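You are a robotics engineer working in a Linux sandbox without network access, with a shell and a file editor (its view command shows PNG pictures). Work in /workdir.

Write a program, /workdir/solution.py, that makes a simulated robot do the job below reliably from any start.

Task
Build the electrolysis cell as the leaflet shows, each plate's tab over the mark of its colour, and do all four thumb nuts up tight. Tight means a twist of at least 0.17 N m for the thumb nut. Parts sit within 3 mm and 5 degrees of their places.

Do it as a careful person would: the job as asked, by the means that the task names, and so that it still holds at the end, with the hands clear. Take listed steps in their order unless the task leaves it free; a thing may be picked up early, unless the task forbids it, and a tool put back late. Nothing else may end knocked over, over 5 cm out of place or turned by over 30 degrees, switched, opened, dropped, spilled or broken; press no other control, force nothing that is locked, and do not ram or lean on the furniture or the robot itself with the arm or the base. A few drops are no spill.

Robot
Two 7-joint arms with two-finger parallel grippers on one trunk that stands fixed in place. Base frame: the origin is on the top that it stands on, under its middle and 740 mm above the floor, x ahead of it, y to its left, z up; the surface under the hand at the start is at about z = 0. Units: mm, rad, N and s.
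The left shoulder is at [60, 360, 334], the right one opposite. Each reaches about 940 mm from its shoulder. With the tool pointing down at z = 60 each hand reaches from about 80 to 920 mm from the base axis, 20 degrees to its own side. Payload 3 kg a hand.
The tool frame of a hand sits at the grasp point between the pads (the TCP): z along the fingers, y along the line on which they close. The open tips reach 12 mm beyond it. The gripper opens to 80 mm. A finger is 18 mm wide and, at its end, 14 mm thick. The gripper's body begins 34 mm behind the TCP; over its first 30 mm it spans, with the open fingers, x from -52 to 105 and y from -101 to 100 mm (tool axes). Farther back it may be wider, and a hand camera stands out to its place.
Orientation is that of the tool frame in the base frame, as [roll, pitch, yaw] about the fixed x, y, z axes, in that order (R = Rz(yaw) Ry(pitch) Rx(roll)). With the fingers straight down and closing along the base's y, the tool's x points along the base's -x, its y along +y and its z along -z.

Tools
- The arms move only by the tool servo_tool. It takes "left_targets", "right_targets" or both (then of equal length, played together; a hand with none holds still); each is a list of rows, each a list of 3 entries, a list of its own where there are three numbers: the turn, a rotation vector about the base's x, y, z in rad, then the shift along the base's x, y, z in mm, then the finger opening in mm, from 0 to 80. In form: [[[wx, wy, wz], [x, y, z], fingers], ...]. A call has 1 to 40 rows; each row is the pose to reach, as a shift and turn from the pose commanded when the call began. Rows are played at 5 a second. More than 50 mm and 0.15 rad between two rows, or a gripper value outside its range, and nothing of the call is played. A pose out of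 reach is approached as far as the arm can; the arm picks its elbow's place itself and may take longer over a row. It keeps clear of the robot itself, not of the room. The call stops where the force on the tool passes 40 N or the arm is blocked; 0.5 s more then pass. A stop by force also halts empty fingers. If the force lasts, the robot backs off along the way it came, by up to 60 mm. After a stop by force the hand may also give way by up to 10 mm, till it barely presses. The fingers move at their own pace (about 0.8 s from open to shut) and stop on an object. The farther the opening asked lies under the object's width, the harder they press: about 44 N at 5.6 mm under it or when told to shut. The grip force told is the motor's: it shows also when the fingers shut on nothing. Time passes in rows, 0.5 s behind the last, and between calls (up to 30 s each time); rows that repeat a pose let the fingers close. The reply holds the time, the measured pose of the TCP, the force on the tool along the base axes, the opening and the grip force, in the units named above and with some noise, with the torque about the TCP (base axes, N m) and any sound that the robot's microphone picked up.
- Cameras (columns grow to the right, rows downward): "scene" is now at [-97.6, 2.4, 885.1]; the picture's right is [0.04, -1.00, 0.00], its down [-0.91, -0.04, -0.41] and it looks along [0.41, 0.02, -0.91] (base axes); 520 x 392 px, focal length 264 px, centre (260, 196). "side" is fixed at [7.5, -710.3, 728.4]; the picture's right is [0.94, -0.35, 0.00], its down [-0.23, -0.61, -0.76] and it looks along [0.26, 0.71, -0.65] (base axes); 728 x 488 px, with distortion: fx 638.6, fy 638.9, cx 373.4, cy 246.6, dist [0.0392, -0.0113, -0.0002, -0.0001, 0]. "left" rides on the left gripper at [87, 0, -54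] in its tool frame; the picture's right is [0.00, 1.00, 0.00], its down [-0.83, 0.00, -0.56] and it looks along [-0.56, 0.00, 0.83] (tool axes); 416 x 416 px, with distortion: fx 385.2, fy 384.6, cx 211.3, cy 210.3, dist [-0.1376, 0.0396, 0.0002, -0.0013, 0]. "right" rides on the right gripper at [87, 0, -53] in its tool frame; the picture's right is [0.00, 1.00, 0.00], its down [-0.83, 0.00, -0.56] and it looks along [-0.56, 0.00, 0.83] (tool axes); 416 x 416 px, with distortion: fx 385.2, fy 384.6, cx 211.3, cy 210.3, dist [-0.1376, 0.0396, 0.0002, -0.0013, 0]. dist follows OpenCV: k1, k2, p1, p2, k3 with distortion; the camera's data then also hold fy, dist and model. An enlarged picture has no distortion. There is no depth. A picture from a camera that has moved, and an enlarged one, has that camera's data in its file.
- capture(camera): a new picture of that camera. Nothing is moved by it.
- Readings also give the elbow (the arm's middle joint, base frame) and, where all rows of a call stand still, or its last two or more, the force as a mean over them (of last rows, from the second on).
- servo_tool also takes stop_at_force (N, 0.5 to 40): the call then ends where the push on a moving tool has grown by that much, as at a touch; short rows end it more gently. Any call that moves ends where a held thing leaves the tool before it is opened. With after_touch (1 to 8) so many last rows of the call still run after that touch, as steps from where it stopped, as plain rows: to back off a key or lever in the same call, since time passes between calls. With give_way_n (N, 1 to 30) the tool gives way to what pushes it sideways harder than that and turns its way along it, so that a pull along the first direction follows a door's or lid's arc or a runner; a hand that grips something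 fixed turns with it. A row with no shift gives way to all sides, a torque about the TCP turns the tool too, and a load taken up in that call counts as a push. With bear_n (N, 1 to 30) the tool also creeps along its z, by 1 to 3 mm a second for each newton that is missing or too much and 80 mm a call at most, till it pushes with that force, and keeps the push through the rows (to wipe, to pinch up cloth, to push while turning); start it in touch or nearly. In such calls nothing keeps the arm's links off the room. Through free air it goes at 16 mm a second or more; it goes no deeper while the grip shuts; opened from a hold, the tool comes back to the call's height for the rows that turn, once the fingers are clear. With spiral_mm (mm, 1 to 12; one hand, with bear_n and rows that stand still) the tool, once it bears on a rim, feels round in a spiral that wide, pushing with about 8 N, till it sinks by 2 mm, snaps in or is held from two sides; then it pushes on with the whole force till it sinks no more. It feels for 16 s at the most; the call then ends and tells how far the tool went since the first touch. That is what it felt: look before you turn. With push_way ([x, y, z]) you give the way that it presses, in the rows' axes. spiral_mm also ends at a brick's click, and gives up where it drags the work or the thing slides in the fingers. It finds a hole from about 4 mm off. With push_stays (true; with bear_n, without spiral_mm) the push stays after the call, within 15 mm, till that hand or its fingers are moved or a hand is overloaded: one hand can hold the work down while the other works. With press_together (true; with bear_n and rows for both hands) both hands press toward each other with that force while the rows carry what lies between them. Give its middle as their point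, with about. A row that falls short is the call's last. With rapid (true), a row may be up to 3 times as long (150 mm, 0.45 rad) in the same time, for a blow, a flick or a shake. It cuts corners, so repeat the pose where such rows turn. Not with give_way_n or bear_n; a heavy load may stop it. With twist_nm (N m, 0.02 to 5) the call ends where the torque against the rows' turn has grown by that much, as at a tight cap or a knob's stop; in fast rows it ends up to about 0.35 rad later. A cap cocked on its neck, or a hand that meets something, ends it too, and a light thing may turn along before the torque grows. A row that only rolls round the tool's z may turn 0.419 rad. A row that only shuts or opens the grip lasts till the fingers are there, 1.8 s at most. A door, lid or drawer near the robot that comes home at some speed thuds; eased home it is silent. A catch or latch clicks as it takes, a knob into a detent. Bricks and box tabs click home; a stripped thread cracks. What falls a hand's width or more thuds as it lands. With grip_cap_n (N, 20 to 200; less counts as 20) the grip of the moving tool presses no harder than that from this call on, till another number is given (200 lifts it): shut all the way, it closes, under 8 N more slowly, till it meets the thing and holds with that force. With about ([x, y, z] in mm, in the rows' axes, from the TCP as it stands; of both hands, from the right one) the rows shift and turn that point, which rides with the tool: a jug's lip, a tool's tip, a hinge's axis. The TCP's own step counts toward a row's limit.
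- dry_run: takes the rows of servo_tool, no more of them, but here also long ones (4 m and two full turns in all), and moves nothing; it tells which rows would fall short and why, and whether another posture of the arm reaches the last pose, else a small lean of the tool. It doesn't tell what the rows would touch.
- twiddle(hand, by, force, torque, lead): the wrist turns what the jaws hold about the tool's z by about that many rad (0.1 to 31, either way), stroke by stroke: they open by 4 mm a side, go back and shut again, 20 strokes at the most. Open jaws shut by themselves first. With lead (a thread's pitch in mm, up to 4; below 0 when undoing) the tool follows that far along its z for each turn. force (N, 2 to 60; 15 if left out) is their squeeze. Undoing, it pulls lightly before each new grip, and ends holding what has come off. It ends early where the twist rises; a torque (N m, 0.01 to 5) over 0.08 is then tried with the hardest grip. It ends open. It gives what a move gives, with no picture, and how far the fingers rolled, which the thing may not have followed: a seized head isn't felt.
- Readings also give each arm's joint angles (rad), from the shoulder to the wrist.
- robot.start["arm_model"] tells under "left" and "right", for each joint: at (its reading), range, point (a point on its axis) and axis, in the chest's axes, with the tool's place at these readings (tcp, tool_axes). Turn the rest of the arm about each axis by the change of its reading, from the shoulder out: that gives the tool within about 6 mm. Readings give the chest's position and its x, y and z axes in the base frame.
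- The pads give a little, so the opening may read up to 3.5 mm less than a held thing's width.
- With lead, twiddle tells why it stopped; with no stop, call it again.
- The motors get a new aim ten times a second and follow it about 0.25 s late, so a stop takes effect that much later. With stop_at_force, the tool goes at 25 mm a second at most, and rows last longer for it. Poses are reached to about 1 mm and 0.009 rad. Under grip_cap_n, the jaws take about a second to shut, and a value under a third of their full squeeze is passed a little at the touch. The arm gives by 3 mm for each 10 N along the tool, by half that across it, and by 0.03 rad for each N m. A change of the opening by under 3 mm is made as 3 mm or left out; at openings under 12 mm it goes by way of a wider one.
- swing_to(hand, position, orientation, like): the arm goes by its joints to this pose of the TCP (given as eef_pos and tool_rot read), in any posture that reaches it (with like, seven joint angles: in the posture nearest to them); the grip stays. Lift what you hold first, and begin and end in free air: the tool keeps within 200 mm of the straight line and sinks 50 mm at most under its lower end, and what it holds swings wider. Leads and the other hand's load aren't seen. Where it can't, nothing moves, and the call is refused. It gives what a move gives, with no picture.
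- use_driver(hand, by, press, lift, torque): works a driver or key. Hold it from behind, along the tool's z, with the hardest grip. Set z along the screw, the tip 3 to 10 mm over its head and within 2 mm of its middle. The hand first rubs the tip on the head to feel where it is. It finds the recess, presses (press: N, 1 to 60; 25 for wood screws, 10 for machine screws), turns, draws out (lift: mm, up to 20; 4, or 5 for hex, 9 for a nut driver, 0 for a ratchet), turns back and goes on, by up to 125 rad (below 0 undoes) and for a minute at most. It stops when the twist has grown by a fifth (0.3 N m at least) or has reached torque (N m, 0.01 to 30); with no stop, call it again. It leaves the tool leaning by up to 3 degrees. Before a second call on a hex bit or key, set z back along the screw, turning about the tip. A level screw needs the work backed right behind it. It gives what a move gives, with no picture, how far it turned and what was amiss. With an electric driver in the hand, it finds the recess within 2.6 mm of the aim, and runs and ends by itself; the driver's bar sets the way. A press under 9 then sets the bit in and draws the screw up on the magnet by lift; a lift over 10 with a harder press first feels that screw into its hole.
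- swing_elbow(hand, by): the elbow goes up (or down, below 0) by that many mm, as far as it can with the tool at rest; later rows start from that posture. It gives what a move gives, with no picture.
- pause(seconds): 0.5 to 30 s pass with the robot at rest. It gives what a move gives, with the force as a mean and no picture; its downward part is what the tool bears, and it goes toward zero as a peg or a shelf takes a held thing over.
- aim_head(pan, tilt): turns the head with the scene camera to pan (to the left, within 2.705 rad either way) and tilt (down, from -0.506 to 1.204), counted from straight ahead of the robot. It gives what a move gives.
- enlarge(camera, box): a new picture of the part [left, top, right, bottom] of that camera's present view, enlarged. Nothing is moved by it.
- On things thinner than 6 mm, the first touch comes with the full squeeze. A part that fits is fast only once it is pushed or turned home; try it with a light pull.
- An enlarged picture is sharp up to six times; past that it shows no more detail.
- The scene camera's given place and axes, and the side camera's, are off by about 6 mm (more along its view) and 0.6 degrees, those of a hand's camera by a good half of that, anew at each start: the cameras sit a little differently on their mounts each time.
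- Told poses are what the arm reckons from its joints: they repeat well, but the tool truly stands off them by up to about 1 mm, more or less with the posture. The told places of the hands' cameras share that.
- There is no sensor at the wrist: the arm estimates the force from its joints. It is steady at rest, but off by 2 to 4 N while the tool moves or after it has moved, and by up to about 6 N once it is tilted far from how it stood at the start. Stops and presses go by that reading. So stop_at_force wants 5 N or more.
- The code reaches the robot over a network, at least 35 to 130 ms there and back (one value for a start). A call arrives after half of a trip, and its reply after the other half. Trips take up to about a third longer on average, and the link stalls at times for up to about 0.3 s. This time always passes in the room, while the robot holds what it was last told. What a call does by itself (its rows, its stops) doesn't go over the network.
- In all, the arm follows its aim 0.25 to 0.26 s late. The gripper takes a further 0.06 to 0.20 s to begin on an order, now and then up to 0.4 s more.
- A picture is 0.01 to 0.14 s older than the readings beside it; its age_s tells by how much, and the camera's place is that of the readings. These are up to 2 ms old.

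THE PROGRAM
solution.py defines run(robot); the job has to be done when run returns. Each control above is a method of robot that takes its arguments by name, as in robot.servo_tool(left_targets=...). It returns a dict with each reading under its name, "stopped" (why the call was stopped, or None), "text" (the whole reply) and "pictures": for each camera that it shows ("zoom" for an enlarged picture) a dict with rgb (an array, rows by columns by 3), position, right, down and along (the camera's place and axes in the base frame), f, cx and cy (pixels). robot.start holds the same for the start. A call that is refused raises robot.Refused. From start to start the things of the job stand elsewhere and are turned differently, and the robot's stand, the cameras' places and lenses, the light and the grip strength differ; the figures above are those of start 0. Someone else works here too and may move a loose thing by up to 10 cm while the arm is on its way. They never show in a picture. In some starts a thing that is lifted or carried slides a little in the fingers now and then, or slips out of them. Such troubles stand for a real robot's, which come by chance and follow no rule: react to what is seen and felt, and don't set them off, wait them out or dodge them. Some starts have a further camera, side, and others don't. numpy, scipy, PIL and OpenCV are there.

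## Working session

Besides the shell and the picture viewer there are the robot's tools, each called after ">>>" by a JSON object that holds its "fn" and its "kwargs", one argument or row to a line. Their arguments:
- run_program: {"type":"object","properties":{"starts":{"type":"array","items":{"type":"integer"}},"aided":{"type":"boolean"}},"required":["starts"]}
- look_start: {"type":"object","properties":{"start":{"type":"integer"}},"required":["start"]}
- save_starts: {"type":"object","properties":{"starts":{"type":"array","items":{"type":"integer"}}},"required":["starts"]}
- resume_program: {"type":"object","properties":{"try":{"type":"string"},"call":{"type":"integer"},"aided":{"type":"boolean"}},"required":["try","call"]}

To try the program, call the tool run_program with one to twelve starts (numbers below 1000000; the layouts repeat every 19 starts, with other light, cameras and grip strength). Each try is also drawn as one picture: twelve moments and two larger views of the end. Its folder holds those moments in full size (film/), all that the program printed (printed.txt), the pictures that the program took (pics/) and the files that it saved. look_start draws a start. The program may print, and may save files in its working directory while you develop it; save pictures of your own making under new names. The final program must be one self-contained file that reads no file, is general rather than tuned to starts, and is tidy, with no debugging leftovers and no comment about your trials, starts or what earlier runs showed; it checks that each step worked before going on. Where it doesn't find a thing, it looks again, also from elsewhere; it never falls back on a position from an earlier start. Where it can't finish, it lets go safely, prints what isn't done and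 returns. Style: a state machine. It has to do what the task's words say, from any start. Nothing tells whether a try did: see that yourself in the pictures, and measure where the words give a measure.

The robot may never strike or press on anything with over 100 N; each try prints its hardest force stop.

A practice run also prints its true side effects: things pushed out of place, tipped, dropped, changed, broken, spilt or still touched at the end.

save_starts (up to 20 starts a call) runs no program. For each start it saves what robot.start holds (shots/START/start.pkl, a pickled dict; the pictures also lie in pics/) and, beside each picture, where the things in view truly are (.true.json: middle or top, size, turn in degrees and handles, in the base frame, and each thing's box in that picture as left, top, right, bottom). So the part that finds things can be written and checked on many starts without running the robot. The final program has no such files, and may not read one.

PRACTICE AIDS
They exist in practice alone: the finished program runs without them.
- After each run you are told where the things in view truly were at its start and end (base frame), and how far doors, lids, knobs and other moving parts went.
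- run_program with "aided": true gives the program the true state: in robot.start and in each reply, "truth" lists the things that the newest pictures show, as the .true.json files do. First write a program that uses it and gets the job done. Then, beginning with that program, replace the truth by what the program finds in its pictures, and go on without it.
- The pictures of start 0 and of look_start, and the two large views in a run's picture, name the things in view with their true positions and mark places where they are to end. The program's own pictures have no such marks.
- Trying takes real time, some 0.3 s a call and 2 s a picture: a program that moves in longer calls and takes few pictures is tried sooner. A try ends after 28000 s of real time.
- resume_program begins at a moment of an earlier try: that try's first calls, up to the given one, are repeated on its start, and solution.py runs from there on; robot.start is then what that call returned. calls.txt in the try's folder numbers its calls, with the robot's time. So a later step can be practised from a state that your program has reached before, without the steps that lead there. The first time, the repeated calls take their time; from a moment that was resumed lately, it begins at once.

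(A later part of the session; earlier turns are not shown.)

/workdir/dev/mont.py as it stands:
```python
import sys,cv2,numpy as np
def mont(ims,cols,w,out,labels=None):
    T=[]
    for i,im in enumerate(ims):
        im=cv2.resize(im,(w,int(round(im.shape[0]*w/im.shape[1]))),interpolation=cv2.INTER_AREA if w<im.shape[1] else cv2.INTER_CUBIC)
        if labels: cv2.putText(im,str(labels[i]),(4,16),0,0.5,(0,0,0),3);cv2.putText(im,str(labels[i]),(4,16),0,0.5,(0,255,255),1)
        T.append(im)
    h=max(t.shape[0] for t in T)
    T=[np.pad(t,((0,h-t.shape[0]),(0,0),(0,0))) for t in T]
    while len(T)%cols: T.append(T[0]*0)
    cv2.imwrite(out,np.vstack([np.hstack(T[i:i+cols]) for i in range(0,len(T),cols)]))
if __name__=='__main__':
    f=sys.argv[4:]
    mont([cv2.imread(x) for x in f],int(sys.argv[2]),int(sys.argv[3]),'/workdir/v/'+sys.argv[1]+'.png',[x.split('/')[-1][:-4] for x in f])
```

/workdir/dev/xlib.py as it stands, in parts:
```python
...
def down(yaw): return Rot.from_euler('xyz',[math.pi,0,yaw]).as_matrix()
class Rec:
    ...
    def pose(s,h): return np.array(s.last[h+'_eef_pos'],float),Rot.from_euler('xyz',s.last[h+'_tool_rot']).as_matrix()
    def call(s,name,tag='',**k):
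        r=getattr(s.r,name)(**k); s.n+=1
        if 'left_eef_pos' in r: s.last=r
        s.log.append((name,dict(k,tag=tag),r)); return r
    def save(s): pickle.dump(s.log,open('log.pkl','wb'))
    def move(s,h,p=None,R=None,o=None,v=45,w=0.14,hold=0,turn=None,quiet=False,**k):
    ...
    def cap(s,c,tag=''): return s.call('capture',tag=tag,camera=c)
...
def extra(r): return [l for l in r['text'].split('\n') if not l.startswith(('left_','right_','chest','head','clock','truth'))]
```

>>> {"fn": "run_program", "kwargs": {
  "starts": [0]
}}

```text
start 0: the program ran to its end; ended at 31 s after 30 calls; force stops 0; side effects: none; picture: runs/004_start0/film.png
truly, at the start (base frame, mm): cell base middle [238.0, 20.0, 40.0], turned 27.0 degrees; cell gasket middle [261.0, 337.0, 20.0], turned -95.0 degrees; anode plate middle [373.0, 211.0, 20.0], turned -86.0 degrees; membrane frame middle [345.0, 342.0, 20.0], turned -100.0 degrees; cathode plate middle [274.0, 203.0, 20.0], turned -99.0 degrees; cell gasket middle [459.0, 220.0, 14.0], turned -96.0 degrees; top cell block middle [141.0, -165.0, 9.0], turned 157.0 degrees; clamp bar middle [423.0, -236.0, 17.0], turned -85.0 degrees; clamp bar middle [388.0, -291.0, 18.0], turned -89.0 degrees; thumb nut middle [289.0, -126.0, 8.0], turned -18.0 degrees; thumb nut middle [592.0, -280.0, 8.0], turned 4.0 degrees; thumb nut middle [468.0, -192.0, 12.0], turned 135.0 degrees; thumb nut middle [415.0, -329.0, 12.0], turned 168.0 degrees; leaflet middle [634.0, -1.0, 133.0], turned -89.0 degrees
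truly, at the end (base frame, mm): cell base middle [238.0, 20.0, 40.0], turned 27.0 degrees; cell gasket middle [261.0, 337.0, 20.0], turned -95.0 degrees; anode plate middle [373.0, 211.0, 20.0], turned -86.0 degrees; membrane frame middle [345.0, 342.0, 20.0], turned -100.0 degrees; cathode plate middle [274.0, 203.0, 20.0], turned -99.0 degrees; cell gasket middle [459.0, 220.0, 14.0], turned -96.0 degrees; top cell block middle [141.0, -165.0, 9.0], turned 157.0 degrees; clamp bar middle [423.0, -236.0, 17.0], turned -85.0 degrees; clamp bar middle [388.0, -291.0, 18.0], turned -89.0 degrees; thumb nut middle [289.0, -126.0, 8.0], turned -18.0 degrees; thumb nut middle [592.0, -280.0, 8.0], turned 4.0 degrees; thumb nut middle [468.0, -192.0, 12.0], turned 135.0 degrees; thumb nut middle [415.0, -329.0, 12.0], turned 168.0 degrees; leaflet middle [634.0, -1.0, 133.0], turned -89.0 degrees
[213, 399, 30] left hand would fall short: row 1, 2 (row 1: the arm would meet the robot's body; short by 101.0 mm and 0.506 rad; no clear posture reaches the last pose from here) ['left hand would fall short']
left [274, 203, 30] every row is in reach ['every row is in reach']
left [274, 203, 30] every row is in reach ['every row is in reach']
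right [261, 337, 30] right hand would fall short: row 2 (row 2: the arm would meet the robot's body; short by 80.0 mm and 0.0 rad; no clear posture reaches the last pose from here; it does with the tool turned by [0.0, 0.262, 0.0] rad about the base axes) ['right hand would fall short']
right [96, -219, 15] right hand would fall short: row 1, 2 (row 1: joint 2, 4 at its end (1 is at the shoulder); short by 160.0 mm and 0.646 rad; no clear posture reaches the last pose from here) ['right hand would fall short']
left [96, -219, 15] left hand would fall short: row 1, 2 (row 1: the arm would meet the other arm; short by 42.0 mm and 0.105 rad; no clear posture reaches the last pose from here; it does with the tool turned by [-0.262, 0.0, 0.0] rad about the base axes) ['left hand would fall short']
refused left [261, 337, 180] it found no way there; nothing moved
refused left [261, 337, 180] it found no way there; nothing moved
17 left to [261. 337.  80.] err [ 62.4 -12.2 100. ] [ 1. -2.  1.] F [-0.6, -1.1, 0.6] w 80.0 0.0  [ 0.95 -1.07 -1.11  3.03 -1.06  1.12  0.85]
20 left to [261. 337. 200.] err [ 62.2 -12.6  99.7] [ 1. -4.  3.] F [-1.6, 0.1, -1.5] w 80.0 0.0  [ 0.98 -1.26 -0.76  2.87 -0.73  1.46  0.8 ]
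swing left [450, 300, 300] 2.2 [ 0.6 -0.1  0.4] [ 0.12 -0.43  0.03  2.6   0.02  0.97  0.14] []
swing left [450, 300, 300] 2.6 [0.3 0.3 0.1] [ 1.23 -0.8  -0.99  2.55 -0.7   1.2   0.71] []
23 left to [450. 300. 250.] err [-0.4  0.  -0.4] [-0. -0.  2.] F [-0.6, 0.6, 2.0] w 80.0 0.1  [ 1.26 -0.73 -1.1   2.62 -0.76  1.05  0.73]
24 left to [450. 300. 200.] err [-0.4  0.4  0.1] [-0. -0.  2.] F [-1.1, -0.5, 1.8] w 80.0 0.0  [ 1.34 -0.64 -1.25  2.66 -0.81  0.89  0.74]
25 left to [450. 300. 200.] err [-0.2  0.4  0.4] [-0. -2.  2.] F [-1.0, -0.5, 2.0] w 80.0 0.0  [ 1.33 -0.64 -1.25  2.66 -0.81  0.89  0.74]
26 left to [400. 300. 200.] err [-0.2  0.1  0.3] [-0. -2.  2.] F [0.2, 0.1, -0.4] w 80.0 0.0  [ 1.16 -0.75 -1.11  2.81 -0.86  0.94  0.79]
swing right [300, -50, 250] 2.0 [-0.4 -0.3  0.2] [ 0.78 -0.36  0.14  2.68  0.06  0.82 -0.63] []
swing right [300, -50, 250] 3.7 [-0.1  0.  -0.2] [-0.47 -1.27  1.24  2.57  1.14  1.5   1.57] []
```

```bash
cd /workdir; head -9 runs/004_start0/printed.txt | cut -c1-330; cd dev; cat > kin0.py <<'EOF'
import numpy as np, math
DH=[(0,333,0),(0,0,-1),(0,316,1),(82.5,0,1),(-82.5,384,-1),(0,0,1),(88,0,1)]
SIGN={'right':np.array([1,1,1,-1,1,-1,1.]),'left':np.array([-1,1,-1,-1,-1,-1,-1.])}
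ZERO=np.array([0,0,0,0,0,math.pi,math.pi])
FOOT={'left':np.array([60,360,1.]),'right':np.array([60,-360,1.])}
LO=np.array([-2.862,-1.727,-2.862,0.105,-2.862,-0.575,-3.647]);HI=np.array([2.862,1.727,2.862,3.036,2.862,3.124,2.076])
def link(i,q):
    a,d,s=DH[i]; c,n=np.cos(q),np.sin(q); ca=1-abs(s)
    M=np.zeros(np.shape(q)+(4,4)); M[...,0,0]=c;M[...,0,1]=-n;M[...,0,3]=a;M[...,1,0]=n*ca;M[...,1,1]=c*ca;M[...,1,2]=-s;M[...,1,3]=-d*s
    M[...,2,0]=n*s;M[...,2,1]=c*s;M[...,2,2]=ca;M[...,2,3]=d*ca;M[...,3,3]=1
    return M
def frames(h,q):
    q=np.atleast_2d(q)*SIGN[h]+ZERO
    T=np.tile(np.eye(4),(len(q),1,1)); T[:,:3,3]=FOOT[h]; out=[T]
    for i in range(7):
        T=T@link(i,q[:,i]); out.append(T)
    T[:,:3,3]+=207*T[:,:3,2]
    return np.stack(out,1)
def fk(h,q):
    T=frames(h,q)[0,7]; return T[:3,3],T[:3,:3]
def ik(h,p,R,n=120):
    q7=np.linspace(LO[6],HI[6],n)*SIGN[h][6]+ZERO[6]
    R6=R@link(6,q7)[:,:3,:3].transpose(0,2,1)
    V=FOOT[h]+[0,0,333]-(p-207*R[:,2]-88*R6[:,:,0])
    a,b=math.hypot(82.5,316),math.hypot(82.5,384)
    c=(a*a+b*b-(V*V).sum(1))/(2*a*b); ok=abs(c)<1
    q4=np.arccos(np.clip(c,-1,1))-math.pi-math.atan2(82.5,316)-math.atan2(82.5,384)
    vx=-82.5*np.cos(q4)-316*np.sin(q4)+82.5; vy=82.5*np.sin(q4)-316*np.cos(q4)-384
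    V6=np.einsum('nij,ni->nj',R6,V); s=V6[:,2]/vx; ok&=abs(s)<1
    q7,R6,q4,vx,vy,V6,s=[np.concatenate([x[ok]]*2) for x in(q7,R6,q4,vx,vy,V6,s)]
    q5=np.arcsin(s); m=len(q5)//2; q5[m:]=math.pi-q5[m:]
    q6=np.arctan2(vy,vx*np.cos(q5))-np.arctan2(V6[:,1],V6[:,0])
    R3=R6@(link(3,q4)@link(4,q5)@link(5,q6))[:,:3,:3].transpose(0,2,1)
    out=[]
    for f in(1,-1):
        out.append(np.stack([np.arctan2(f*R3[:,1,2],f*R3[:,0,2]),f*np.arccos(np.clip(R3[:,2,2],-1,1)),np.arctan2(f*R3[:,2,1],-f*R3[:,2,0]),q4,q5,q6,q7],1))
    q=(np.concatenate(out)-ZERO)*SIGN[h]; mid=(LO+HI)/2
    q=(q-mid+math.pi)%(2*math.pi)-math.pi+mid
    return q[((q>=LO-1e-6)&(q<=HI+1e-6)).all(1)]
EOF
python3 -c "
from xlib import *
from kin0 import *
import time
for h in ('left','right'):
    t=time.time();q=ik(h,np.array([300,30,50.]),down(2.));print(len(q),time.time()-t); T=frames(h,q)[:,7]; print(abs(T[:,:3,3]-[300,30,50]).max(),abs(T[:,:3,:3]-down(2.)).max())
for q in ([0,-1.2,0,2.2,0,1.5,0],[0,-1.3,0,1.8,0,1.5,0],[-.5,-1.0,0,2.3,0,1.2,0]): print(frames('left',q)[0,[4,5,7],:3,3].round())
"

```

```text
1 left to [450. 300. 380.] err [ 0.1 -0.4 -0.5] [ 1. -0.  1.] F [-0.2, -1.4, -0.6] w 80.0 0.0  [ 0.22 -0.51 -0.06  2.45 -0.03  1.2   0.18]
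2 right to [ 450. -300.  350.] err [-0.6 -0.7  0.2] [-0. -3.  0.] F [0.7, 0.2, 0.0] w 80.0 0.0  [ 0.05 -0.49  0.09  2.52  0.04  1.11  0.11]
left [261, 337, 30] left hand would fall short: row 1, 2 (row 1: the arm would meet the robot's body; short by 43.0 mm and 0.244 rad; no clear posture reaches the last pose from here; it does with the tool turned by [0.0, 0.262, 0.0] rad about the base axes) ['left hand would fall short']
left [261, 337, 30] left hand would fall short: row 1, 2 (row 1: the arm would meet the robot's body; short by 46.0 mm and 0.279 rad; no clear posture reaches the last pose from here; it does with the tool turned by [-0.192, 0.192, 0.0] rad about the base axes) ['left hand would fall short']
left [214, 453, 30] left hand would fall short: row 1, 2 (row 1: the arm would meet the robot's body; short by 87.0 mm and 0.401 rad; no clear posture reaches the last pose from here; it does with the tool turned by [0.0, 0.262, 0.0] rad about the base axes) ['left hand would fall short']
left [214, 453, 30] left hand would fall short: row 1, 2 (row 1: the arm would meet the robot's body; short by 92.0 mm and 0.436 rad; no clear posture reaches the last pose from here; it does with the tool turned by [-0.192, -0.192, 0.0] rad about the base axes) ['left hand would fall short']
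left [207, 309, 30] left hand would fall short: row 1, 2 (row 1: joint 2, 4 at its end (1 is at the shoulder); short by 81.0 mm and 0.401 rad; no clear posture reaches the last pose from here) ['left hand would fall short']
left [207, 309, 30] left hand would fall short: row 1, 2 (row 1: joint 2, 4 at its end (1 is at the shoulder); short by 82.0 mm and 0.419 rad; no clear posture reaches the last pose from here) ['left hand would fall short']
left [213, 399, 30] left hand would fall short: row 1, 2 (row 1: joint 2, 4 at its end (1 is at the shoulder); short by 86.0 mm and 0.419 rad; no clear posture reaches the last pose from here) ['left hand would fall short']
81 0.0009484291076660156
5.719869022868806e-13 1.5533138705831515e-15
41 0.00030350685119628906
4.547473508864641e-13 1.4259282290934483e-15
[[-205.  360.  525.]
 [  74.  360.  802.]
 [ 268.  360.  689.]]
[[-222.  360.  498.]
 [-111.  360.  875.]
 [ 114.  360.  868.]]
[[-134.  254.  574.]
 [ 171.  421.  756.]
 [ 342.  514.  643.]]
```

```bash
cd /workdir/dev; cat > e3.py <<'EOF'
import re
def run(robot):
    x=Rec(robot); D=[]
    def dry(h,pts,R,tag):
        p0,R0=x.cmd[h]; rv=Rot.from_matrix(R@R0.T).as_rotvec()
        rows=[[rv.tolist(),(np.array(p)-p0).tolist(),70] for p in pts]
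        r=x.call('dry_run',**{h+'_targets':rows})
        D.append(dict(h=h,pts=np.array(pts),R=R,tag=tag,text=r['text'],q={a:x.last[a+'_joint angles'] for a in('left','right')}))
    def swing(h,p,R,like=None):
        t=x.last['clock']
        try:
            k={'like':list(map(float,like))} if like is not None else {}
            r=x.call('swing_to',hand=h,position=list(map(float,p)),orientation=Rot.from_matrix(R).as_euler('xyz').tolist(),**k)
            pm,Rm=x.pose(h); x.cmd[h]=(np.array(p,float),R)
            print('swing',h,np.round(p),round(r['clock']-t,1),(pm-p).round(1),np.round(r[h+'_joint angles'],2),extra(r)); return True
        except robot.Refused as e: print('refused',h,p,e)
    def goq(h,q): return swing(h,*fk(h,q),like=q)
    def best(h,p,R):
        q=ik(h,np.array(p,float),R); c=abs(q[:,2])+.3*abs(q[:,1])+.5*abs(q[:,6]+.78)+abs(q[:,4]); return swing(h,p,R,q[c.argmin()])
    try:
        x.move('left',[450,300,380]); x.move('right',[450,-300,350])
        goq('left',[0,-1.3,0,1.8,0,1.5,0]); goq('right',[0,-1.3,0,1.8,0,1.5,0]); x.cap('scene'); x.cap('side')
        goq('right',[.8,0,0,2.2,0,.95,0])
        for yaw0 in (np.pi,-np.pi/2,0,np.pi/2):
            for phi in (0,-.4,-.8,-1.57):
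                yaw=yaw0+phi
                best('right',[330,100,250],down(yaw))
                for z in (15,60,120,220):
                    u=np.array([np.cos(phi),np.sin(phi),0])
                    dry('right',[np.array([60,360,z])+u*r for r in 290-5*np.arange(40)],down(yaw),('base',yaw0,phi,z))
        for yaw0 in (np.pi,-np.pi/2,0,np.pi/2):
            for phi in (0,-.7):
                yaw=yaw0+phi
                best('right',[330,-50,250],down(yaw))
                for z in (15,60,120,220):
                    u=np.array([np.cos(phi),np.sin(phi),0])
                    dry('right',[np.array([0,0,z])+u*r for r in 230-5*np.arange(40)],down(yaw),('post',yaw0,phi,z))
        goq('right',[0,-1.3,0,1.8,0,1.5,0])
        rng=np.random.default_rng(0)
        goq('left',[0,0,0,2.2,0,.95,0])
        for i in range(260):
            r=rng.uniform(130,260); phi=rng.uniform(-1.2,.8); yaw=rng.uniform(-np.pi,np.pi)
            t=rng.uniform(0,.6)*(i%3>0); a=phi+rng.uniform(-1.6,1.6)
            R=Rot.from_rotvec(t*np.array([-np.sin(a),np.cos(a),0])).as_matrix()@down(yaw)
            dry('left',[[60+r*np.cos(phi),360+r*np.sin(phi),rng.choice([15,30,90])]],R,('own',))
    finally: x.save(); pickle.dump(D,open('dry.pkl','wb'))
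EOF
cat xlib.py kin0.py e3.py > ../solution.py
```

```text
(no output)
```

>>> {"fn": "run_program", "kwargs": {
  "starts": [0]
}}

```text
start 0: the program ran to its end; ended at 147 s after 389 calls; force stops 0; side effects: none; picture: runs/005_start0/film.png
truly, at the start (base frame, mm): cell base middle [238.0, 20.0, 40.0], turned 27.0 degrees; cell gasket middle [261.0, 337.0, 20.0], turned -95.0 degrees; anode plate middle [373.0, 211.0, 20.0], turned -86.0 degrees; membrane frame middle [345.0, 342.0, 20.0], turned -100.0 degrees; cathode plate middle [274.0, 203.0, 20.0], turned -99.0 degrees; cell gasket middle [459.0, 220.0, 14.0], turned -96.0 degrees; top cell block middle [141.0, -165.0, 9.0], turned 157.0 degrees; clamp bar middle [423.0, -236.0, 17.0], turned -85.0 degrees; clamp bar middle [388.0, -291.0, 18.0], turned -89.0 degrees; thumb nut middle [289.0, -126.0, 8.0], turned -18.0 degrees; thumb nut middle [592.0, -280.0, 8.0], turned 4.0 degrees; thumb nut middle [468.0, -192.0, 12.0], turned 135.0 degrees; thumb nut middle [415.0, -329.0, 12.0], turned 168.0 degrees; leaflet middle [634.0, -1.0, 133.0], turned -89.0 degrees
truly, at the end (base frame, mm): cell base middle [238.0, 20.0, 40.0], turned 27.0 degrees; cell gasket middle [261.0, 337.0, 20.0], turned -95.0 degrees; anode plate middle [373.0, 211.0, 20.0], turned -86.0 degrees; membrane frame middle [345.0, 342.0, 20.0], turned -100.0 degrees; cathode plate middle [274.0, 203.0, 20.0], turned -99.0 degrees; cell gasket middle [459.0, 220.0, 14.0], turned -96.0 degrees; top cell block middle [141.0, -165.0, 9.0], turned 157.0 degrees; clamp bar middle [423.0, -236.0, 17.0], turned -85.0 degrees; clamp bar middle [388.0, -291.0, 18.0], turned -89.0 degrees; thumb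 nut middle [289.0, -126.0, 8.0], turned -18.0 degrees; thumb nut middle [592.0, -280.0, 8.0], turned 4.0 degrees; thumb nut middle [468.0, -192.0, 12.0], turned 135.0 degrees; thumb nut middle [415.0, -329.0, 12.0], turned 168.0 degrees; leaflet middle [634.0, -1.0, 133.0], turned -89.0 degrees
 [ 0.63  0.    0.17  2.2  -0.    0.95  0.  ] []
swing right [330 100 250] 2.2 [ 0.1  0.2 -0.3] [ 1.21  0.06 -0.17  2.22  0.01  0.86  1.03] []
swing right [330 100 250] 2.0 [-0.2  0.2 -0.4] [ 0.88  0.06  0.16  2.22 -0.02  0.86  1.45] []
swing right [330 100 250] 1.9 [-0.2  0.2 -0.6] [ 0.89  0.06  0.15  2.22 -0.01  0.86  1.85] []
swing right [330 100 250] 8.7 [-0.2  0.4 -0.1] [ 0.66  0.06  0.39  2.22 -0.03  0.86 -3.65] []
swing right [330 100 250] 5.5 [ 0.1  0.1 -0.2] [ 0.72  0.06  0.32  2.22 -0.02  0.86 -0.52] []
swing right [330 100 250] 1.9 [-0.3  0.2 -0.3] [ 1.04  0.06  0.    2.22  0.    0.86 -0.13] []
swing right [330 100 250] 2.0 [ 0.2 -0.1  0. ] [ 1.32  0.06 -0.28  2.22  0.02  0.86  0.25] []
swing right [330 100 250] 2.4 [ 0.4 -0.2 -0.2] [ 1.31  0.06 -0.28  2.23  0.02  0.86  1.02] []
swing right [330 100 250] 5.5 [-0.2  0.4 -0.3] [ 1.13  0.06 -0.09  2.22  0.    0.86 -2.1 ] []
swing right [330 100 250] 1.9 [-0.2  0.4 -0.4] [ 1.37  0.06 -0.33  2.22  0.02  0.86 -1.72] []
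swing right [330 100 250] 2.3 [ 0.2  0.4 -0.1] [ 0.87  0.06  0.17  2.22 -0.02  0.86 -1.29] []
swing right [330 100 250] 2.4 [ 0.1  0.4 -0.2] [ 0.88  0.06  0.16  2.22 -0.01  0.86 -0.52] []
swing right [330 100 250] 5.6 [ 0.4  0.1 -0.6] [ 0.74  0.06  0.3   2.22 -0.02  0.86 -3.66] []
swing right [330 100 250] 1.9 [-0.4 -0.3 -0.3] [ 0.74  0.06  0.3   2.23 -0.02  0.86 -3.26] []
swing right [330 100 250] 1.9 [ 0.1  0.  -0.1] [ 1.03  0.06  0.01  2.22  0.    0.86 -2.87] []
swing right [330 100 250] 2.4 [ 0.2 -0.1 -0.3] [ 1.03  0.06  0.01  2.22  0.    0.86 -2.11] []
swing right [330 -50 250] 5.4 [ 0.  -0.4  0.1] [ 0.84 -0.3   0.01  2.62  0.    0.81  0.86] []
swing right [330 -50 250] 2.3 [-0.2 -0.1 -0.2] [ 0.78 -0.3   0.08  2.62  0.03  0.82  1.53] []
swing right [330 -50 250] 4.4 [-0.2  0.6  0. ] [ 0.89 -0.29 -0.04  2.62 -0.01  0.82 -0.71] []
swing right [330 -50 250] 2.2 [ 0.   0.5 -0.3] [ 0.78 -0.29  0.07  2.62  0.03  0.81 -0.04] []
swing right [330 -50 250] 4.4 [-0.4  0.2 -0.3] [ 0.85 -0.3   0.01  2.62 -0.    0.81 -2.28] []
swing right [330 -50 250] 2.4 [-0.2 -0.4  0. ] [ 0.87 -0.3  -0.01  2.62 -0.01  0.82 -1.58] []
swing right [330 -50 250] 4.2 [ 0.2 -0.1  0.4] [ 1.47 -0.36 -0.62  2.62 -0.28  0.84 -3.65] []
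swing right [330 -50 250] 2.4 [-0.2 -0.3 -0.2] [ 0.83 -0.3   0.02  2.62  0.01  0.81 -3.17] []
swing right [ 114. -360.  868.] 6.7 [-0.2 -0.4 -0.2] [-2.46 -0.75 -0.33  1.67  1.86  2.84 -0.87] []
swing left [588. 360. 283.] 5.0 [ 0.2 -0.5  0.1] [-0.03  0.    0.04  2.2  -0.    0.95  0.01] []
```

```bash
cd /workdir; head -6 runs/005_start0/printed.txt | cut -c1-250; cd dev; cat > an3.py <<'EOF'
import pickle,re,numpy as np
D=pickle.load(open('../runs/005_start0/dry.pkl','rb'))
T={}
for d in D:
    if d['tag'][0]=='own': continue
    k,y,phi,z=d['tag']; t=d['text']
    m=re.search(r'\(row (\d+): ([^;]*)',t)
    r0=290 if k=='base' else 230
    s='   ok' if not m else '%3d%s'%(r0-5*(int(m[1])-1),'B' if 'body' in m[2] else 'O' if 'other' in m[2] else 'J')
    T.setdefault((k,round(y,2),phi),[]).append(s)
for k,v in T.items(): print(k,v)
from collections import Counter
print(Counter(re.sub(r'[-\d.]+','#',d['text']) for d in D if d['tag'][0]=='own').most_common(20))
EOF
python3 an3.py; cd ../runs/005_start0/pics; ls | grep png;  python3 /workdir/dev/mont.py a 2 728 $(ls *scene.png | tail -1) $(ls *side.png | tail -1)
```

```text
1 left to [450. 300. 380.] err [ 0.1 -0.4 -0.5] [ 1. -0.  1.] F [-0.2, -1.4, -0.6] w 80.0 0.0  [ 0.22 -0.51 -0.06  2.45 -0.03  1.2   0.18]
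2 right to [ 450. -300.  350.] err [-0.6 -0.7  0.2] [-0. -3.  0.] F [0.7, 0.2, 0.0] w 80.0 0.0  [ 0.05 -0.49  0.09  2.52  0.04  1.11  0.11]
swing left [114. 360. 868.] 5.9 [ 0.4  0.2 -0.2] [-2.46 -0.76 -0.32  1.67  1.86  2.84 -0.87] []
swing right [ 114. -360.  868.] 5.1 [ 0.2 -0.2  0.1] [-2.46 -0.76 -0.33  1.67  1.86  2.84 -0.87] []
swing right [428.  19. 283.] 6.6 [-0.1  0.5 -0.1] [ 0.63  0.    0.17  2.2  -0.    0.95  0.  ] []
swing right [330 100 250] 2.2 [ 0.1  0.2 -0.3] [ 1.21  0.06 -0.17  2.22  0.01  0.86  1.03] []
('base', 3.14, 0) ['205O', '205B', '195O', '290O']
('base', 3.14, -0.4) ['210B', '210B', '180O', '235O']
('base', 3.14, -0.8) ['210B', '210B', '175O', '250O']
('base', 3.14, -1.57) ['205B', '205B', '190O', '225O']
('base', -1.57, 0) ['200B', '200B', '170O', '290O']
('base', -1.57, -0.4) ['205B', '200B', '180O', '235O']
('base', -1.57, -0.8) ['205B', '205B', '175O', '250O']
('base', -1.57, -1.57) ['290B', '260B', '190O', '220O']
('base', 0, 0) ['150B', '155O', '185O', '290O']
('base', 0, -0.4) ['150O', '155B', '180O', '235O']
('base', 0, -0.8) ['150B', '150B', '175O', '250O']
('base', 0, -1.57) ['150O', '160O', '165O', '175O']
('base', 1.57, 0) ['195B', '195B', '165O', '290O']
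('base', 1.57, -0.4) ['200B', '200B', '180O', '235O']
('base', 1.57, -0.8) ['200B', '200B', '170O', '250O']
('base', 1.57, -1.57) ['290B', '290B', '185O', '220O']
('post', 3.14, 0) ['140B', '115B', '105B', ' 80B']
('post', 3.14, -0.7) ['165B', '120B', '230J', '105B']
('post', -1.57, 0) ['140B', '120B', '100B', ' 80B']
('post', -1.57, -0.7) ['165B', '130B', '230J', '105B']
('post', 0, 0) [' 80B', ' 65B', ' 50B', '   ok']
('post', 0, -0.7) ['165B', ' 65B', '230J', ' 35B']
('post', 1.57, 0) ['140B', '115B', '100B', ' 80B']
('post', 1.57, -0.7) ['230J', '230J', '230J', '230J']
[('every row is in reach', 109), ('left hand would fall short: row # (row #: joint # at its end (# is at the shoulder); short by # mm and # rad; another posture of the arm reaches the last pose)', 36), ("left hand would fall short: row # (row #: the arm would meet the robot's body; short by # mm and # rad; no clear posture reaches the last pose from here; it does with the tool turned by [#, #, #] rad about the base axes)", 24), ("left hand would fall short: row # (row #: the arm would meet the robot's body; short by # mm and # rad; another posture of the arm reaches the last pose)", 22), ('left hand would fall short: row # (row #: joint # at its end (# is at the shoulder); short by # mm and # rad; no clear posture reaches the last pose from here; it does with the tool turned by [#, #, #] rad about the base axes)', 22), ('left hand would fall short: row # (row #: joint # at its end (# is at the shoulder); short by # mm and # rad; no clear posture reaches the last pose from here)', 16), ("left hand would fall short: row # (row #: the arm would meet the robot's body; short by # mm and # rad; no clear posture reaches the last pose from here)", 13), ('left hand would fall short: row # (row #: joint #, # at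 its end (# is at the shoulder); short by # mm and # rad; another posture of the arm reaches the last pose)', 13), ('left hand would fall short: row # (row #: joint #, # at its end (# is at the shoulder); short by # mm and # rad; no clear posture reaches the last pose from here; it does with the tool turned by [#, #, #] rad about the base axes)', 4), ('left hand would fall short: row # (row #: joint #, #, # at its end (# is at the shoulder); short by # mm and # rad; no clear posture reaches the last pose from here; it does with the tool turned by [#, #, #] rad about the base axes)', 1)]
000_left.png
000_right.png
000_scene.png
000_side.png
007_scene.png
008_side.png
```

View /workdir/v/a.png

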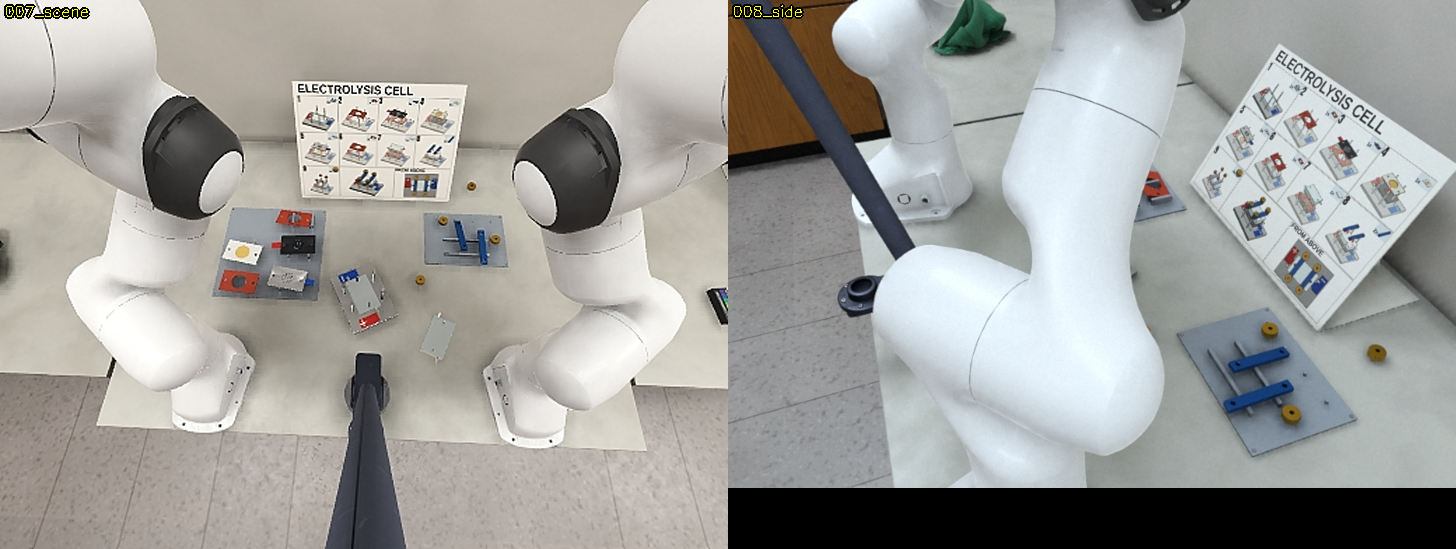

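```bash
cd /workdir/dev; cat > an4.py <<'EOF'
import pickle,re,numpy as np
from kin0 import *
from xlib import down
L=pickle.load(open('../runs/005_start0/log.pkl','rb'))
pt=0
for n,k,r in L:
    if n=='swing_to':
        d=np.array(r[k['hand']+'_joint angles'])-k['like']; print(np.round(abs(d).max(),2),end=' ')
print()
SP=[(0,0,0,40,78),(0,0,0,90,72),(0,-85,0,50,70),
(1,0,0,-190,60),(1,0,0,-130,60),(1,0,-35,-70,60),(1,0,-30,0,60),(1,0,-70,0,60),
(2,0,0,30,60),(2,0,0,70,60),(2,0,-70,35,60),(2,0,-120,0,60),(2,0,-170,0,60),
(3,0,0,-100,58),(3,40,30,-40,56),(3,82,60,0,55),(3,82,20,0,55),
(4,0,0,20,55),(4,0,0,60,55),(4,-45,45,30,56),(4,-82,100,0,58),
(5,0,0,-230,58),(5,0,35,-180,50),(5,0,75,-130,32),(5,0,82,-80,34),(5,0,50,0,52),(5,0,70,0,50),
(6,0,0,0,52),(6,88,32,0,48),(6,88,-10,0,48),
(7,0,0,-140,47),(7,0,-65,-122,28)]+[(7,0,y,z,33) for y in(-68,-34,0,34,68) for z in(-62,-80)]+[(7,87,0,-54,22),(7,55,0,-75,22),(7,0,0,-20,18),(7,0,45,-15,20),(7,0,-45,-15,20)]
SP=np.array(SP,float); li=SP[:,0].astype(int); rad=SP[:,4]
M=np.diag([1,-1,1.])
def balls(q):
    T=frames('right',q)[:,li]; return np.einsum('nkij,kj->nki',T[...,:3,:3],SP[:,1:4])+T[...,:3,3]
I,J=np.nonzero((li[:,None]<=2)&(li[None]>=5))
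def selfc(q):
    B=balls(q); d=np.linalg.norm(B[:,I]-B[:,J],axis=2)-rad[I]-rad[J]; return d.min(1),d.argmin(1)
D=pickle.load(open('../runs/005_start0/dry.pkl','rb'))
res=[]
for d in D:
    if d['tag'][0]!='own': continue
    q=ik('right',M@d['pts'][0],M@d['R']@M,400); ok='no clear' not in d['text']
    if len(q):
        c,a=selfc(q); b=c.argmax(); res.append((c[b],ok,li[I[a[b]]],li[J[a[b]]],len(q)))
    else: res.append((-999,ok,0,0,0))
res.sort()
print(' '.join('%d%s(%d%d)'%(c,'+' if ok else '-',i,j) for c,ok,i,j,n in res if -5<c<50 or (c>=50 and not ok) or (c<=-5 and ok)))
for d in D:
    if d['tag'][0]!='base' or d['tag'][2] not in (-.4,-.8): continue
    m=re.search(r'\(row (\d+): ([^;]*)',d['text']); p=d['pts'][int(m[1])-1]
    q=ik('right',p,d['R']); q=q[np.abs(q-d['q']['right']).sum(1).argmin()]
    A=balls(q)[0]; B=balls(d['q']['left'])[0]@M
    dd=np.linalg.norm(A[:,None]-B[None],axis=2)-rad[:,None]-rad; i,j=np.unravel_index(dd.argmin(),dd.shape)
    print(d['tag'][1:], round(dd.min()),li[i],li[j],end=' | ')
EOF
python3 an4.py
```

```text
2.46 2.46 0.17 0.22 0.04 0.23 0.06 0.14 0.1 0.08 0.1 0.03 0.05 0.03 0.03 0.13 0.11 0.1 0.11 0.07 0.05 0.02 0.01 0.04 0.02 0.01 0.01 2.46 0.04 
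-2-(17) -2-(07) -1-(07) 0-(07) 0-(07) 0-(07) 0-(07) 0-(07) 1-(07) 4-(17) 5-(17) 5-(17) 5-(16) 7-(17) 9-(07) 9-(07) 10-(26) 11-(07) 11-(07) 12-(07) 12-(07) 12-(26) 18-(07) 18-(07) 18-(07) 19-(07) 21+(07) 21-(07) 21+(26) 22-(07) 22-(07) 22-(07) 24+(07) 24-(07) 24+(07) 25-(07) 26+(07) 27-(07) 28+(07) 28+(07) 30+(07) 30-(07) 30-(07) 30-(07) 31-(07) 31+(07) 31+(07) 33+(07) 33+(07) 33-(17) 34+(07) 34+(07) 35-(07) 36-(26) 36+(07) 37-(17) 38+(07) 39+(07) 39+(07) 39+(07) 39-(17) 41+(07) 41+(17) 42+(07) 42+(17) 42+(07) 42+(17) 43+(07) 43+(07) 43+(07) 44+(17) 44+(07) 44+(07) 45-(07) 45+(07) 45+(07) 45+(17) 46+(07) 46+(17) 46+(07) 46+(07) 47+(07) 47+(07) 48+(07) 49+(07) 49+(16) 49+(17) 49+(17)
(3.141592653589793, -0.4, 15) 26 7 0 | (3.141592653589793, -0.4, 60) 31 7 0 | (3.141592653589793, -0.4, 120) 13 6 2 | (3.141592653589793, -0.4, 220) -17 5 3 | (3.141592653589793, -0.8, 15) 26 7 0 | (3.141592653589793, -0.8, 60) 31 7 0 | (3.141592653589793, -0.8, 120) 5 6 2 | (3.141592653589793, -0.8, 220) 3 6 3 | (-1.5707963267948966, -0.4, 15) 31 7 0 | (-1.5707963267948966, -0.4, 60) 31 7 0 | (-1.5707963267948966, -0.4, 120) 13 6 2 | (-1.5707963267948966, -0.4, 220) -22 5 3 | (-1.5707963267948966, -0.8, 15) 31 7 0 | (-1.5707963267948966, -0.8, 60) 35 7 0 | (-1.5707963267948966, -0.8, 120) 5 6 2 | (-1.5707963267948966, -0.8, 220) 3 6 3 | (0, -0.4, 15) 22 5 1 | (0, -0.4, 60) 15 5 1 | (0, -0.4, 120) 13 6 2 | (0, -0.4, 220) -28 5 2 | (0, -0.8, 15) 42 6 1 | (0, -0.8, 60) 32 6 2 | (0, -0.8, 120) 5 6 2 | (0, -0.8, 220) 3 6 3 | (1.5707963267948966, -0.4, 15) 26 7 0 | (1.5707963267948966, -0.4, 60) 31 7 0 | (1.5707963267948966, -0.4, 120) 13 6 2 | (1.5707963267948966, -0.4, 220) -14 5 3 | (1.5707963267948966, -0.8, 15) 26 7 0 | (1.5707963267948966, -0.8, 60) 31 7 0 | (1.5707963267948966, -0.8, 120) 0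 6 2 | (1.5707963267948966, -0.8, 220) 3 6 3 | 
```

```bash
cd /workdir/dev; cat > v0.py <<'EOF'
import numpy as np, cv2, math
from scipy.spatial.transform import Rotation as Rot
from scipy.optimize import least_squares
def rv(v): return Rot.from_rotvec(v).as_matrix()
class V:
    def __init__(s,pic):
        s.rgb=pic['rgb']; s.p0=np.array(pic['position'],float); A=np.array([pic['right'],pic['down'],pic['along']],float).T
        u,_,w=np.linalg.svd(A); s.R0=u@w; s.f=np.array([pic['f'],pic.get('fy',pic['f'])]); s.c=np.array([pic['cx'],pic['cy']])-.5; s.d=np.array(pic.get('dist',np.zeros(5)),float)
        s.img=cv2.GaussianBlur(s.rgb.astype(np.float32),(0,0),.6); s.fix(np.zeros(6))
    def fix(s,e): s.p=s.p0+s.R0@e[:3]; s.R=s.R0@rv(e[3:]); return s
    def pr(s,P):
        Q=(np.asarray(P,float)-s.p)@s.R; x=Q[...,0]/Q[...,2]; y=Q[...,1]/Q[...,2]; r=x*x+y*y; k1,k2,p1,p2,k3=s.d
        g=1+r*(k1+r*(k2+r*k3))
        return np.stack([x*g+2*p1*x*y+p2*(r+2*x*x),y*g+p1*(r+2*y*y)+2*p2*x*y],-1)*s.f+s.c
    def ortho(s,o,ax,ay,w,h,res):
        X,Y=np.meshgrid(np.arange(-w,w,res),np.arange(-h,h,res)); uv=s.pr(np.array(o)+X[...,None]*ax+Y[...,None]*ay).astype(np.float32)
        return cv2.remap(s.rgb,uv[...,0],uv[...,1],cv2.INTER_CUBIC)
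    def ray(s,uv):
        K=np.array([[s.f[0],0,s.c[0]],[0,s.f[1],s.c[1]],[0,0,1]]); xy=cv2.undistortPointsIter(np.array(uv,float).reshape(-1,1,2),K,s.d,None,None,(3,30,1e-9)).reshape(-1,2)
        return np.c_[xy,np.ones(len(xy))]@s.R.T
    def pl(s,uv,z):
        d=s.ray(uv); return s.p+d*((z-s.p[2])/d[:,2])[:,None]
def line(a,b,n=None):
    a,b=np.array(a,float),np.array(b,float); n=n or 14; t=np.linspace(.08,.92,n)[:,None]
    return np.c_[a+(b-a)*t,np.tile((b-a)/np.linalg.norm(b-a),(n,1))]
def rect(x0,x1,y0,y1,z,n=None): 
    c=[(x0,y0,z),(x1,y0,z),(x1,y1,z),(x0,y1,z)]; return np.vstack([line(c[i],c[(i+1)%4],n) for i in range(4)])
def circ(x,y,z,r,n=16):
    a=np.arange(n)*2*np.pi/n; return np.c_[x+r*np.cos(a),y+r*np.sin(a),np.full(n,z),-np.sin(a),np.cos(a),0*a]
def posed(E,p,R): return np.c_[E[:,:3]@R.T+p,E[:,3:]@R.T]
def match(v,E,r):
    u=v.pr(E[:,:3]); t=v.pr(E[:,:3]+.1*E[:,3:])-u; t/=np.linalg.norm(t,axis=1)[:,None]; n=np.c_[-t[:,1],t[:,0]]
    s=np.arange(-r-1,r+1.01,.5); pr=0
    for k in(-1,0,1):
        m=(u[:,None]+s[None,:,None]*n[:,None]+k*t[:,None]).astype(np.float32); pr=pr+cv2.remap(v.img,m[...,0],m[...,1],cv2.INTER_LINEAR)/3
    g=np.linalg.norm(pr[:,2:]-pr[:,:-2],axis=2); s=s[1:-1]
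    pk=(g[:,1:-1]>=g[:,2:])&(g[:,1:-1]>g[:,:-2]); sc=g[:,1:-1]*pk*np.exp(-.5*(s[1:-1]/r)**2); i=sc.argmax(1)+1; a=np.arange(len(i))
    l,c,h=g[a,i-1],g[a,i],g[a,i+1]; d=s[i]+.5*np.clip(.5*(l-h)/np.minimum(l-2*c+h,-1e-6),-1,1)
    H,W=v.rgb.shape[:2]; ok=(sc.max(1)>6)&(u[:,0]>3)&(u[:,0]<W-4)&(u[:,1]>3)&(u[:,1]<H-4)
    return u+d[:,None]*n,n,ok
def fit(views,model,par,free,radii=(8,6,4,3,2,2,1.5)):
    par=dict(par)
    for r in radii:
        def setv(pp):
            e=np.array([pp.get('e%d'%i,0) for i in range(6)])
            for v in views: v.fix(e)
        setv(par); ms=[match(v,model(par,v),r) for v in views]
        def res(x):
            pp=dict(par,**dict(zip(free,x))); setv(pp)
            return np.concatenate([((v.pr(model(pp,v)[:,:3])-u)*n).sum(1)[ok] for v,(u,n,ok) in zip(views,ms)])
        o=least_squares(res,[par.get(k,0) for k in free],loss='cauchy',f_scale=max(.25,r/6),x_scale='jac')
        par.update(zip(free,o.x)); rr=res(o.x)
    print('rms',np.median(abs(rr))*1.48,len(rr),{k:round(float(par[k]),4 if k in('e3','e4','e5','yaw') else 2) for k in free})
    return par
def draw(v,E,k=2):
    im=cv2.resize(v.rgb[:,:,::-1],None,fx=k,fy=k,interpolation=cv2.INTER_CUBIC)
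    for u in v.pr(E[:,:3]): cv2.circle(im,tuple(int(x) for x in np.round(((u+.5)*k-.5)*8)),8,(0,255,0),-1,cv2.LINE_AA,3)
    return im
EOF
cat > an5.py <<'EOF'
from v0 import *; import pickle; from mont import mont
L=pickle.load(open('../runs/003_start0/log.pkl','rb'))
vs=[V(r['pictures']['right']) for n,k,r in L if n=='capture' and k['tag']=='base']
R=rv([0,0,np.radians(27)])
mont([v.ortho([238,20,10],R[:,0],-R[:,1],95,75,.25)[:,:,::-1] for v in (vs[1],vs[3],vs[5],vs[6])],2,760,'../v/a.png')
EOF
python3 an5.py
```

```text
(no output)
```

View /workdir/v/a.png

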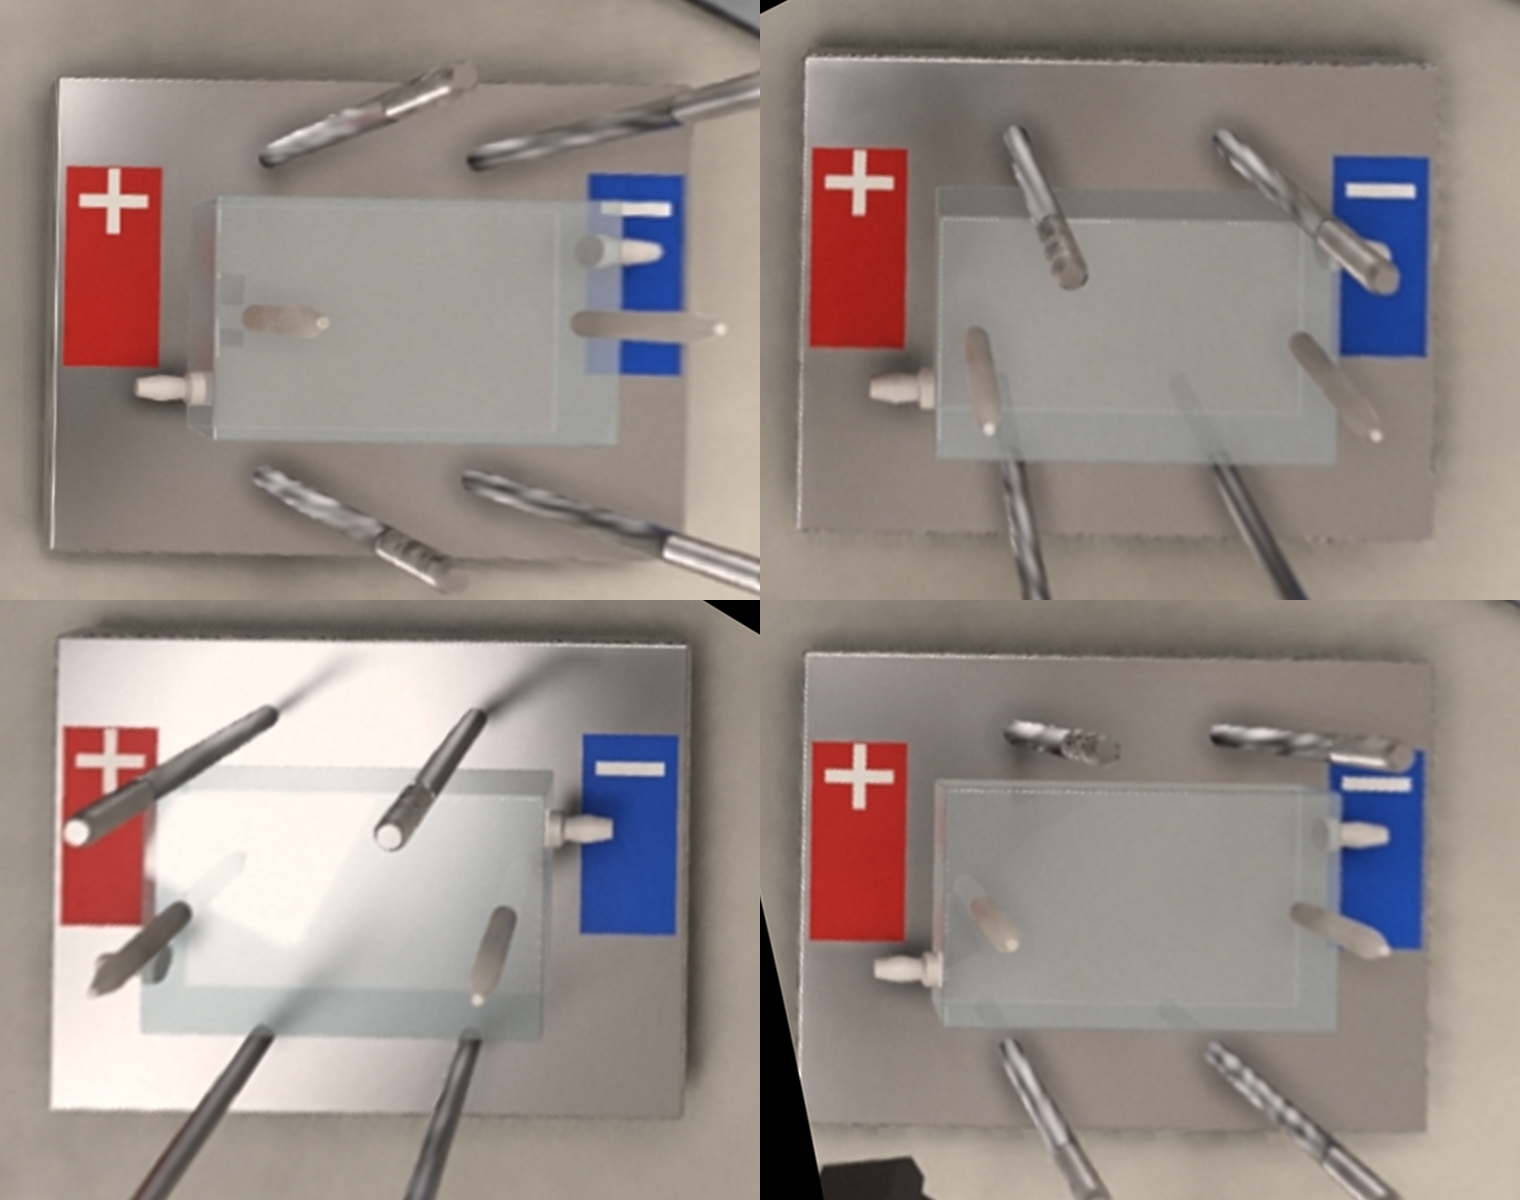

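```bash
cd /workdir/dev; cat > an5.py <<'EOF'
from v0 import *; import pickle; from mont import mont
L=pickle.load(open('../runs/003_start0/log.pkl','rb'))
vs=[V(r['pictures']['right']) for n,k,r in L if n=='capture' and k['tag']=='base']
def marks(p,v):
    E=np.vstack([rect(-p['b'],-p['a'],p['c'],p['d'],p['z']),rect(p['a'],p['b'],p['c'],p['d'],p['z'])])
    return posed(E,[p['x'],p['y'],0],rv([0,0,p['yaw']]))
par=dict(x=238,y=20,yaw=np.radians(26.5),a=53,b=77,c=-13,d=37,z=10,e1=0)
E6=['e%d'%i for i in range(6)]
par=fit(vs,marks,par,['x','y','yaw','e0','e1','e2'],(14,12,10,8,6,4))
par=fit(vs,marks,par,['x','y','yaw','a','b','d','z']+E6,(4,3,2,2))
def cyl(x,y,z0,z1,r,v):
    d=np.array([x,y])-v.p[:2]; D=np.linalg.norm(d); d/=D; n=np.array([-d[1],d[0]]); s=r/D; c=np.sqrt(1-s*s)
    return np.vstack([line([*(np.array([x,y])+r*(k*c*n-s*d)),z0],[*(np.array([x,y])+r*(k*c*n-s*d)),z1],10) for k in(-1,1)])
def full(p,v):
    R=rv([0,0,p['yaw']]); o=np.array([p['x'],p['y'],0]); E=[marks(p,v)]
    for i in(-1,1):
        for j in(-1,1):
            c=o+R@[i*p['rx']+p['rox'],j*p['ry']+p['roy'],0]; E.append(cyl(c[0],c[1],14,76,p['rr'],v))
        c=o+R@[i*p['px']+p['pox'],p['poy'],0]; E.append(cyl(c[0],c[1],30,48,p['pr'],v))
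    return np.vstack(E)
par.update(rx=25,ry=40,rox=0,roy=0,rr=3,px=38,pox=0,poy=0,pr=3)
par=fit(vs,full,par,['rx','ry','rox','roy','px','pox','poy'],(5,4,3))
par=fit(vs,full,par,['rx','ry','rox','roy','px','pox','poy','rr','pr','x','y','yaw','a','b','d','z']+E6,(3,2,2))
pickle.dump(par,open('par3.pkl','wb'))
R=rv([0,0,par['yaw']]); o=np.array([par['x'],par['y'],0])
ims=[draw(v,full(par,v))[:700] for v in (vs[2],vs[4])]
mont(ims,2,832,'../v/a.png')
# elevation drawings through a rod and a pin
T=[]
for v,c in ((vs[2],[par['rx'],par['ry'],0]),(vs[2],[-par['rx'],par['ry'],0]),(vs[1],[par['rx'],-par['ry'],0]),(vs[4],[par['rx'],-par['ry'],0]),(vs[1],[par['px'],0,0]),(vs[4],[par['px'],0,0]),(vs[3],[par['px'],0,0]),(vs[5],[-par['px'],0,0])):
    c=o+R@c; d=c-v.p; n=np.array([-d[1],d[0],0]); n/=np.linalg.norm(n)
    im=v.ortho(c+[0,0,50],n,np.array([0,0,-1]),10,40,.125)[:,:,::-1].copy()
    for z in range(10,90,10): cv2.line(im,(0,(90-z)*8),(25,(90-z)*8),(0,255,0),1); cv2.putText(im,str(z),(0,(90-z)*8-3),0,.4,(0,0,255))
    T.append(im)
cv2.imwrite('../v/b.png',np.hstack(T))
EOF
python3 an5.py
```

```text
rms 0.4780210857590657 885 {'x': 237.75, 'y': 20.67, 'yaw': 0.4553, 'e0': 5.35, 'e1': 1.76, 'e2': 1.36}
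rms 0.20904043131670788 844 {'x': 237.77, 'y': 20.85, 'yaw': 0.47, 'a': 53.0, 'b': 76.67, 'd': 36.61, 'z': 11.52, 'e0': 4.29, 'e1': 2.7, 'e2': 0.9, 'e3': 0.0008, 'e4': 0.0052, 'e5': -0.0126}
rms 0.3368796813488015 1781 {'rx': 25.95, 'ry': 39.9, 'rox': -0.04, 'roy': -0.19, 'px': 36.87, 'pox': 0.06, 'poy': -0.17}
rms 0.28331847033619856 1746 {'rx': 25.96, 'ry': 39.93, 'rox': -0.05, 'roy': -0.15, 'px': 36.91, 'pox': 0.01, 'poy': -0.17, 'rr': 2.87, 'pr': 2.92, 'x': 237.77, 'y': 20.83, 'yaw': 0.4693, 'a': 53.05, 'b': 76.73, 'd': 36.65, 'z': 11.45, 'e0': 4.08, 'e1': 2.74, 'e2': 0.75, 'e3': 0.0011, 'e4': 0.006, 'e5': -0.0118}
```

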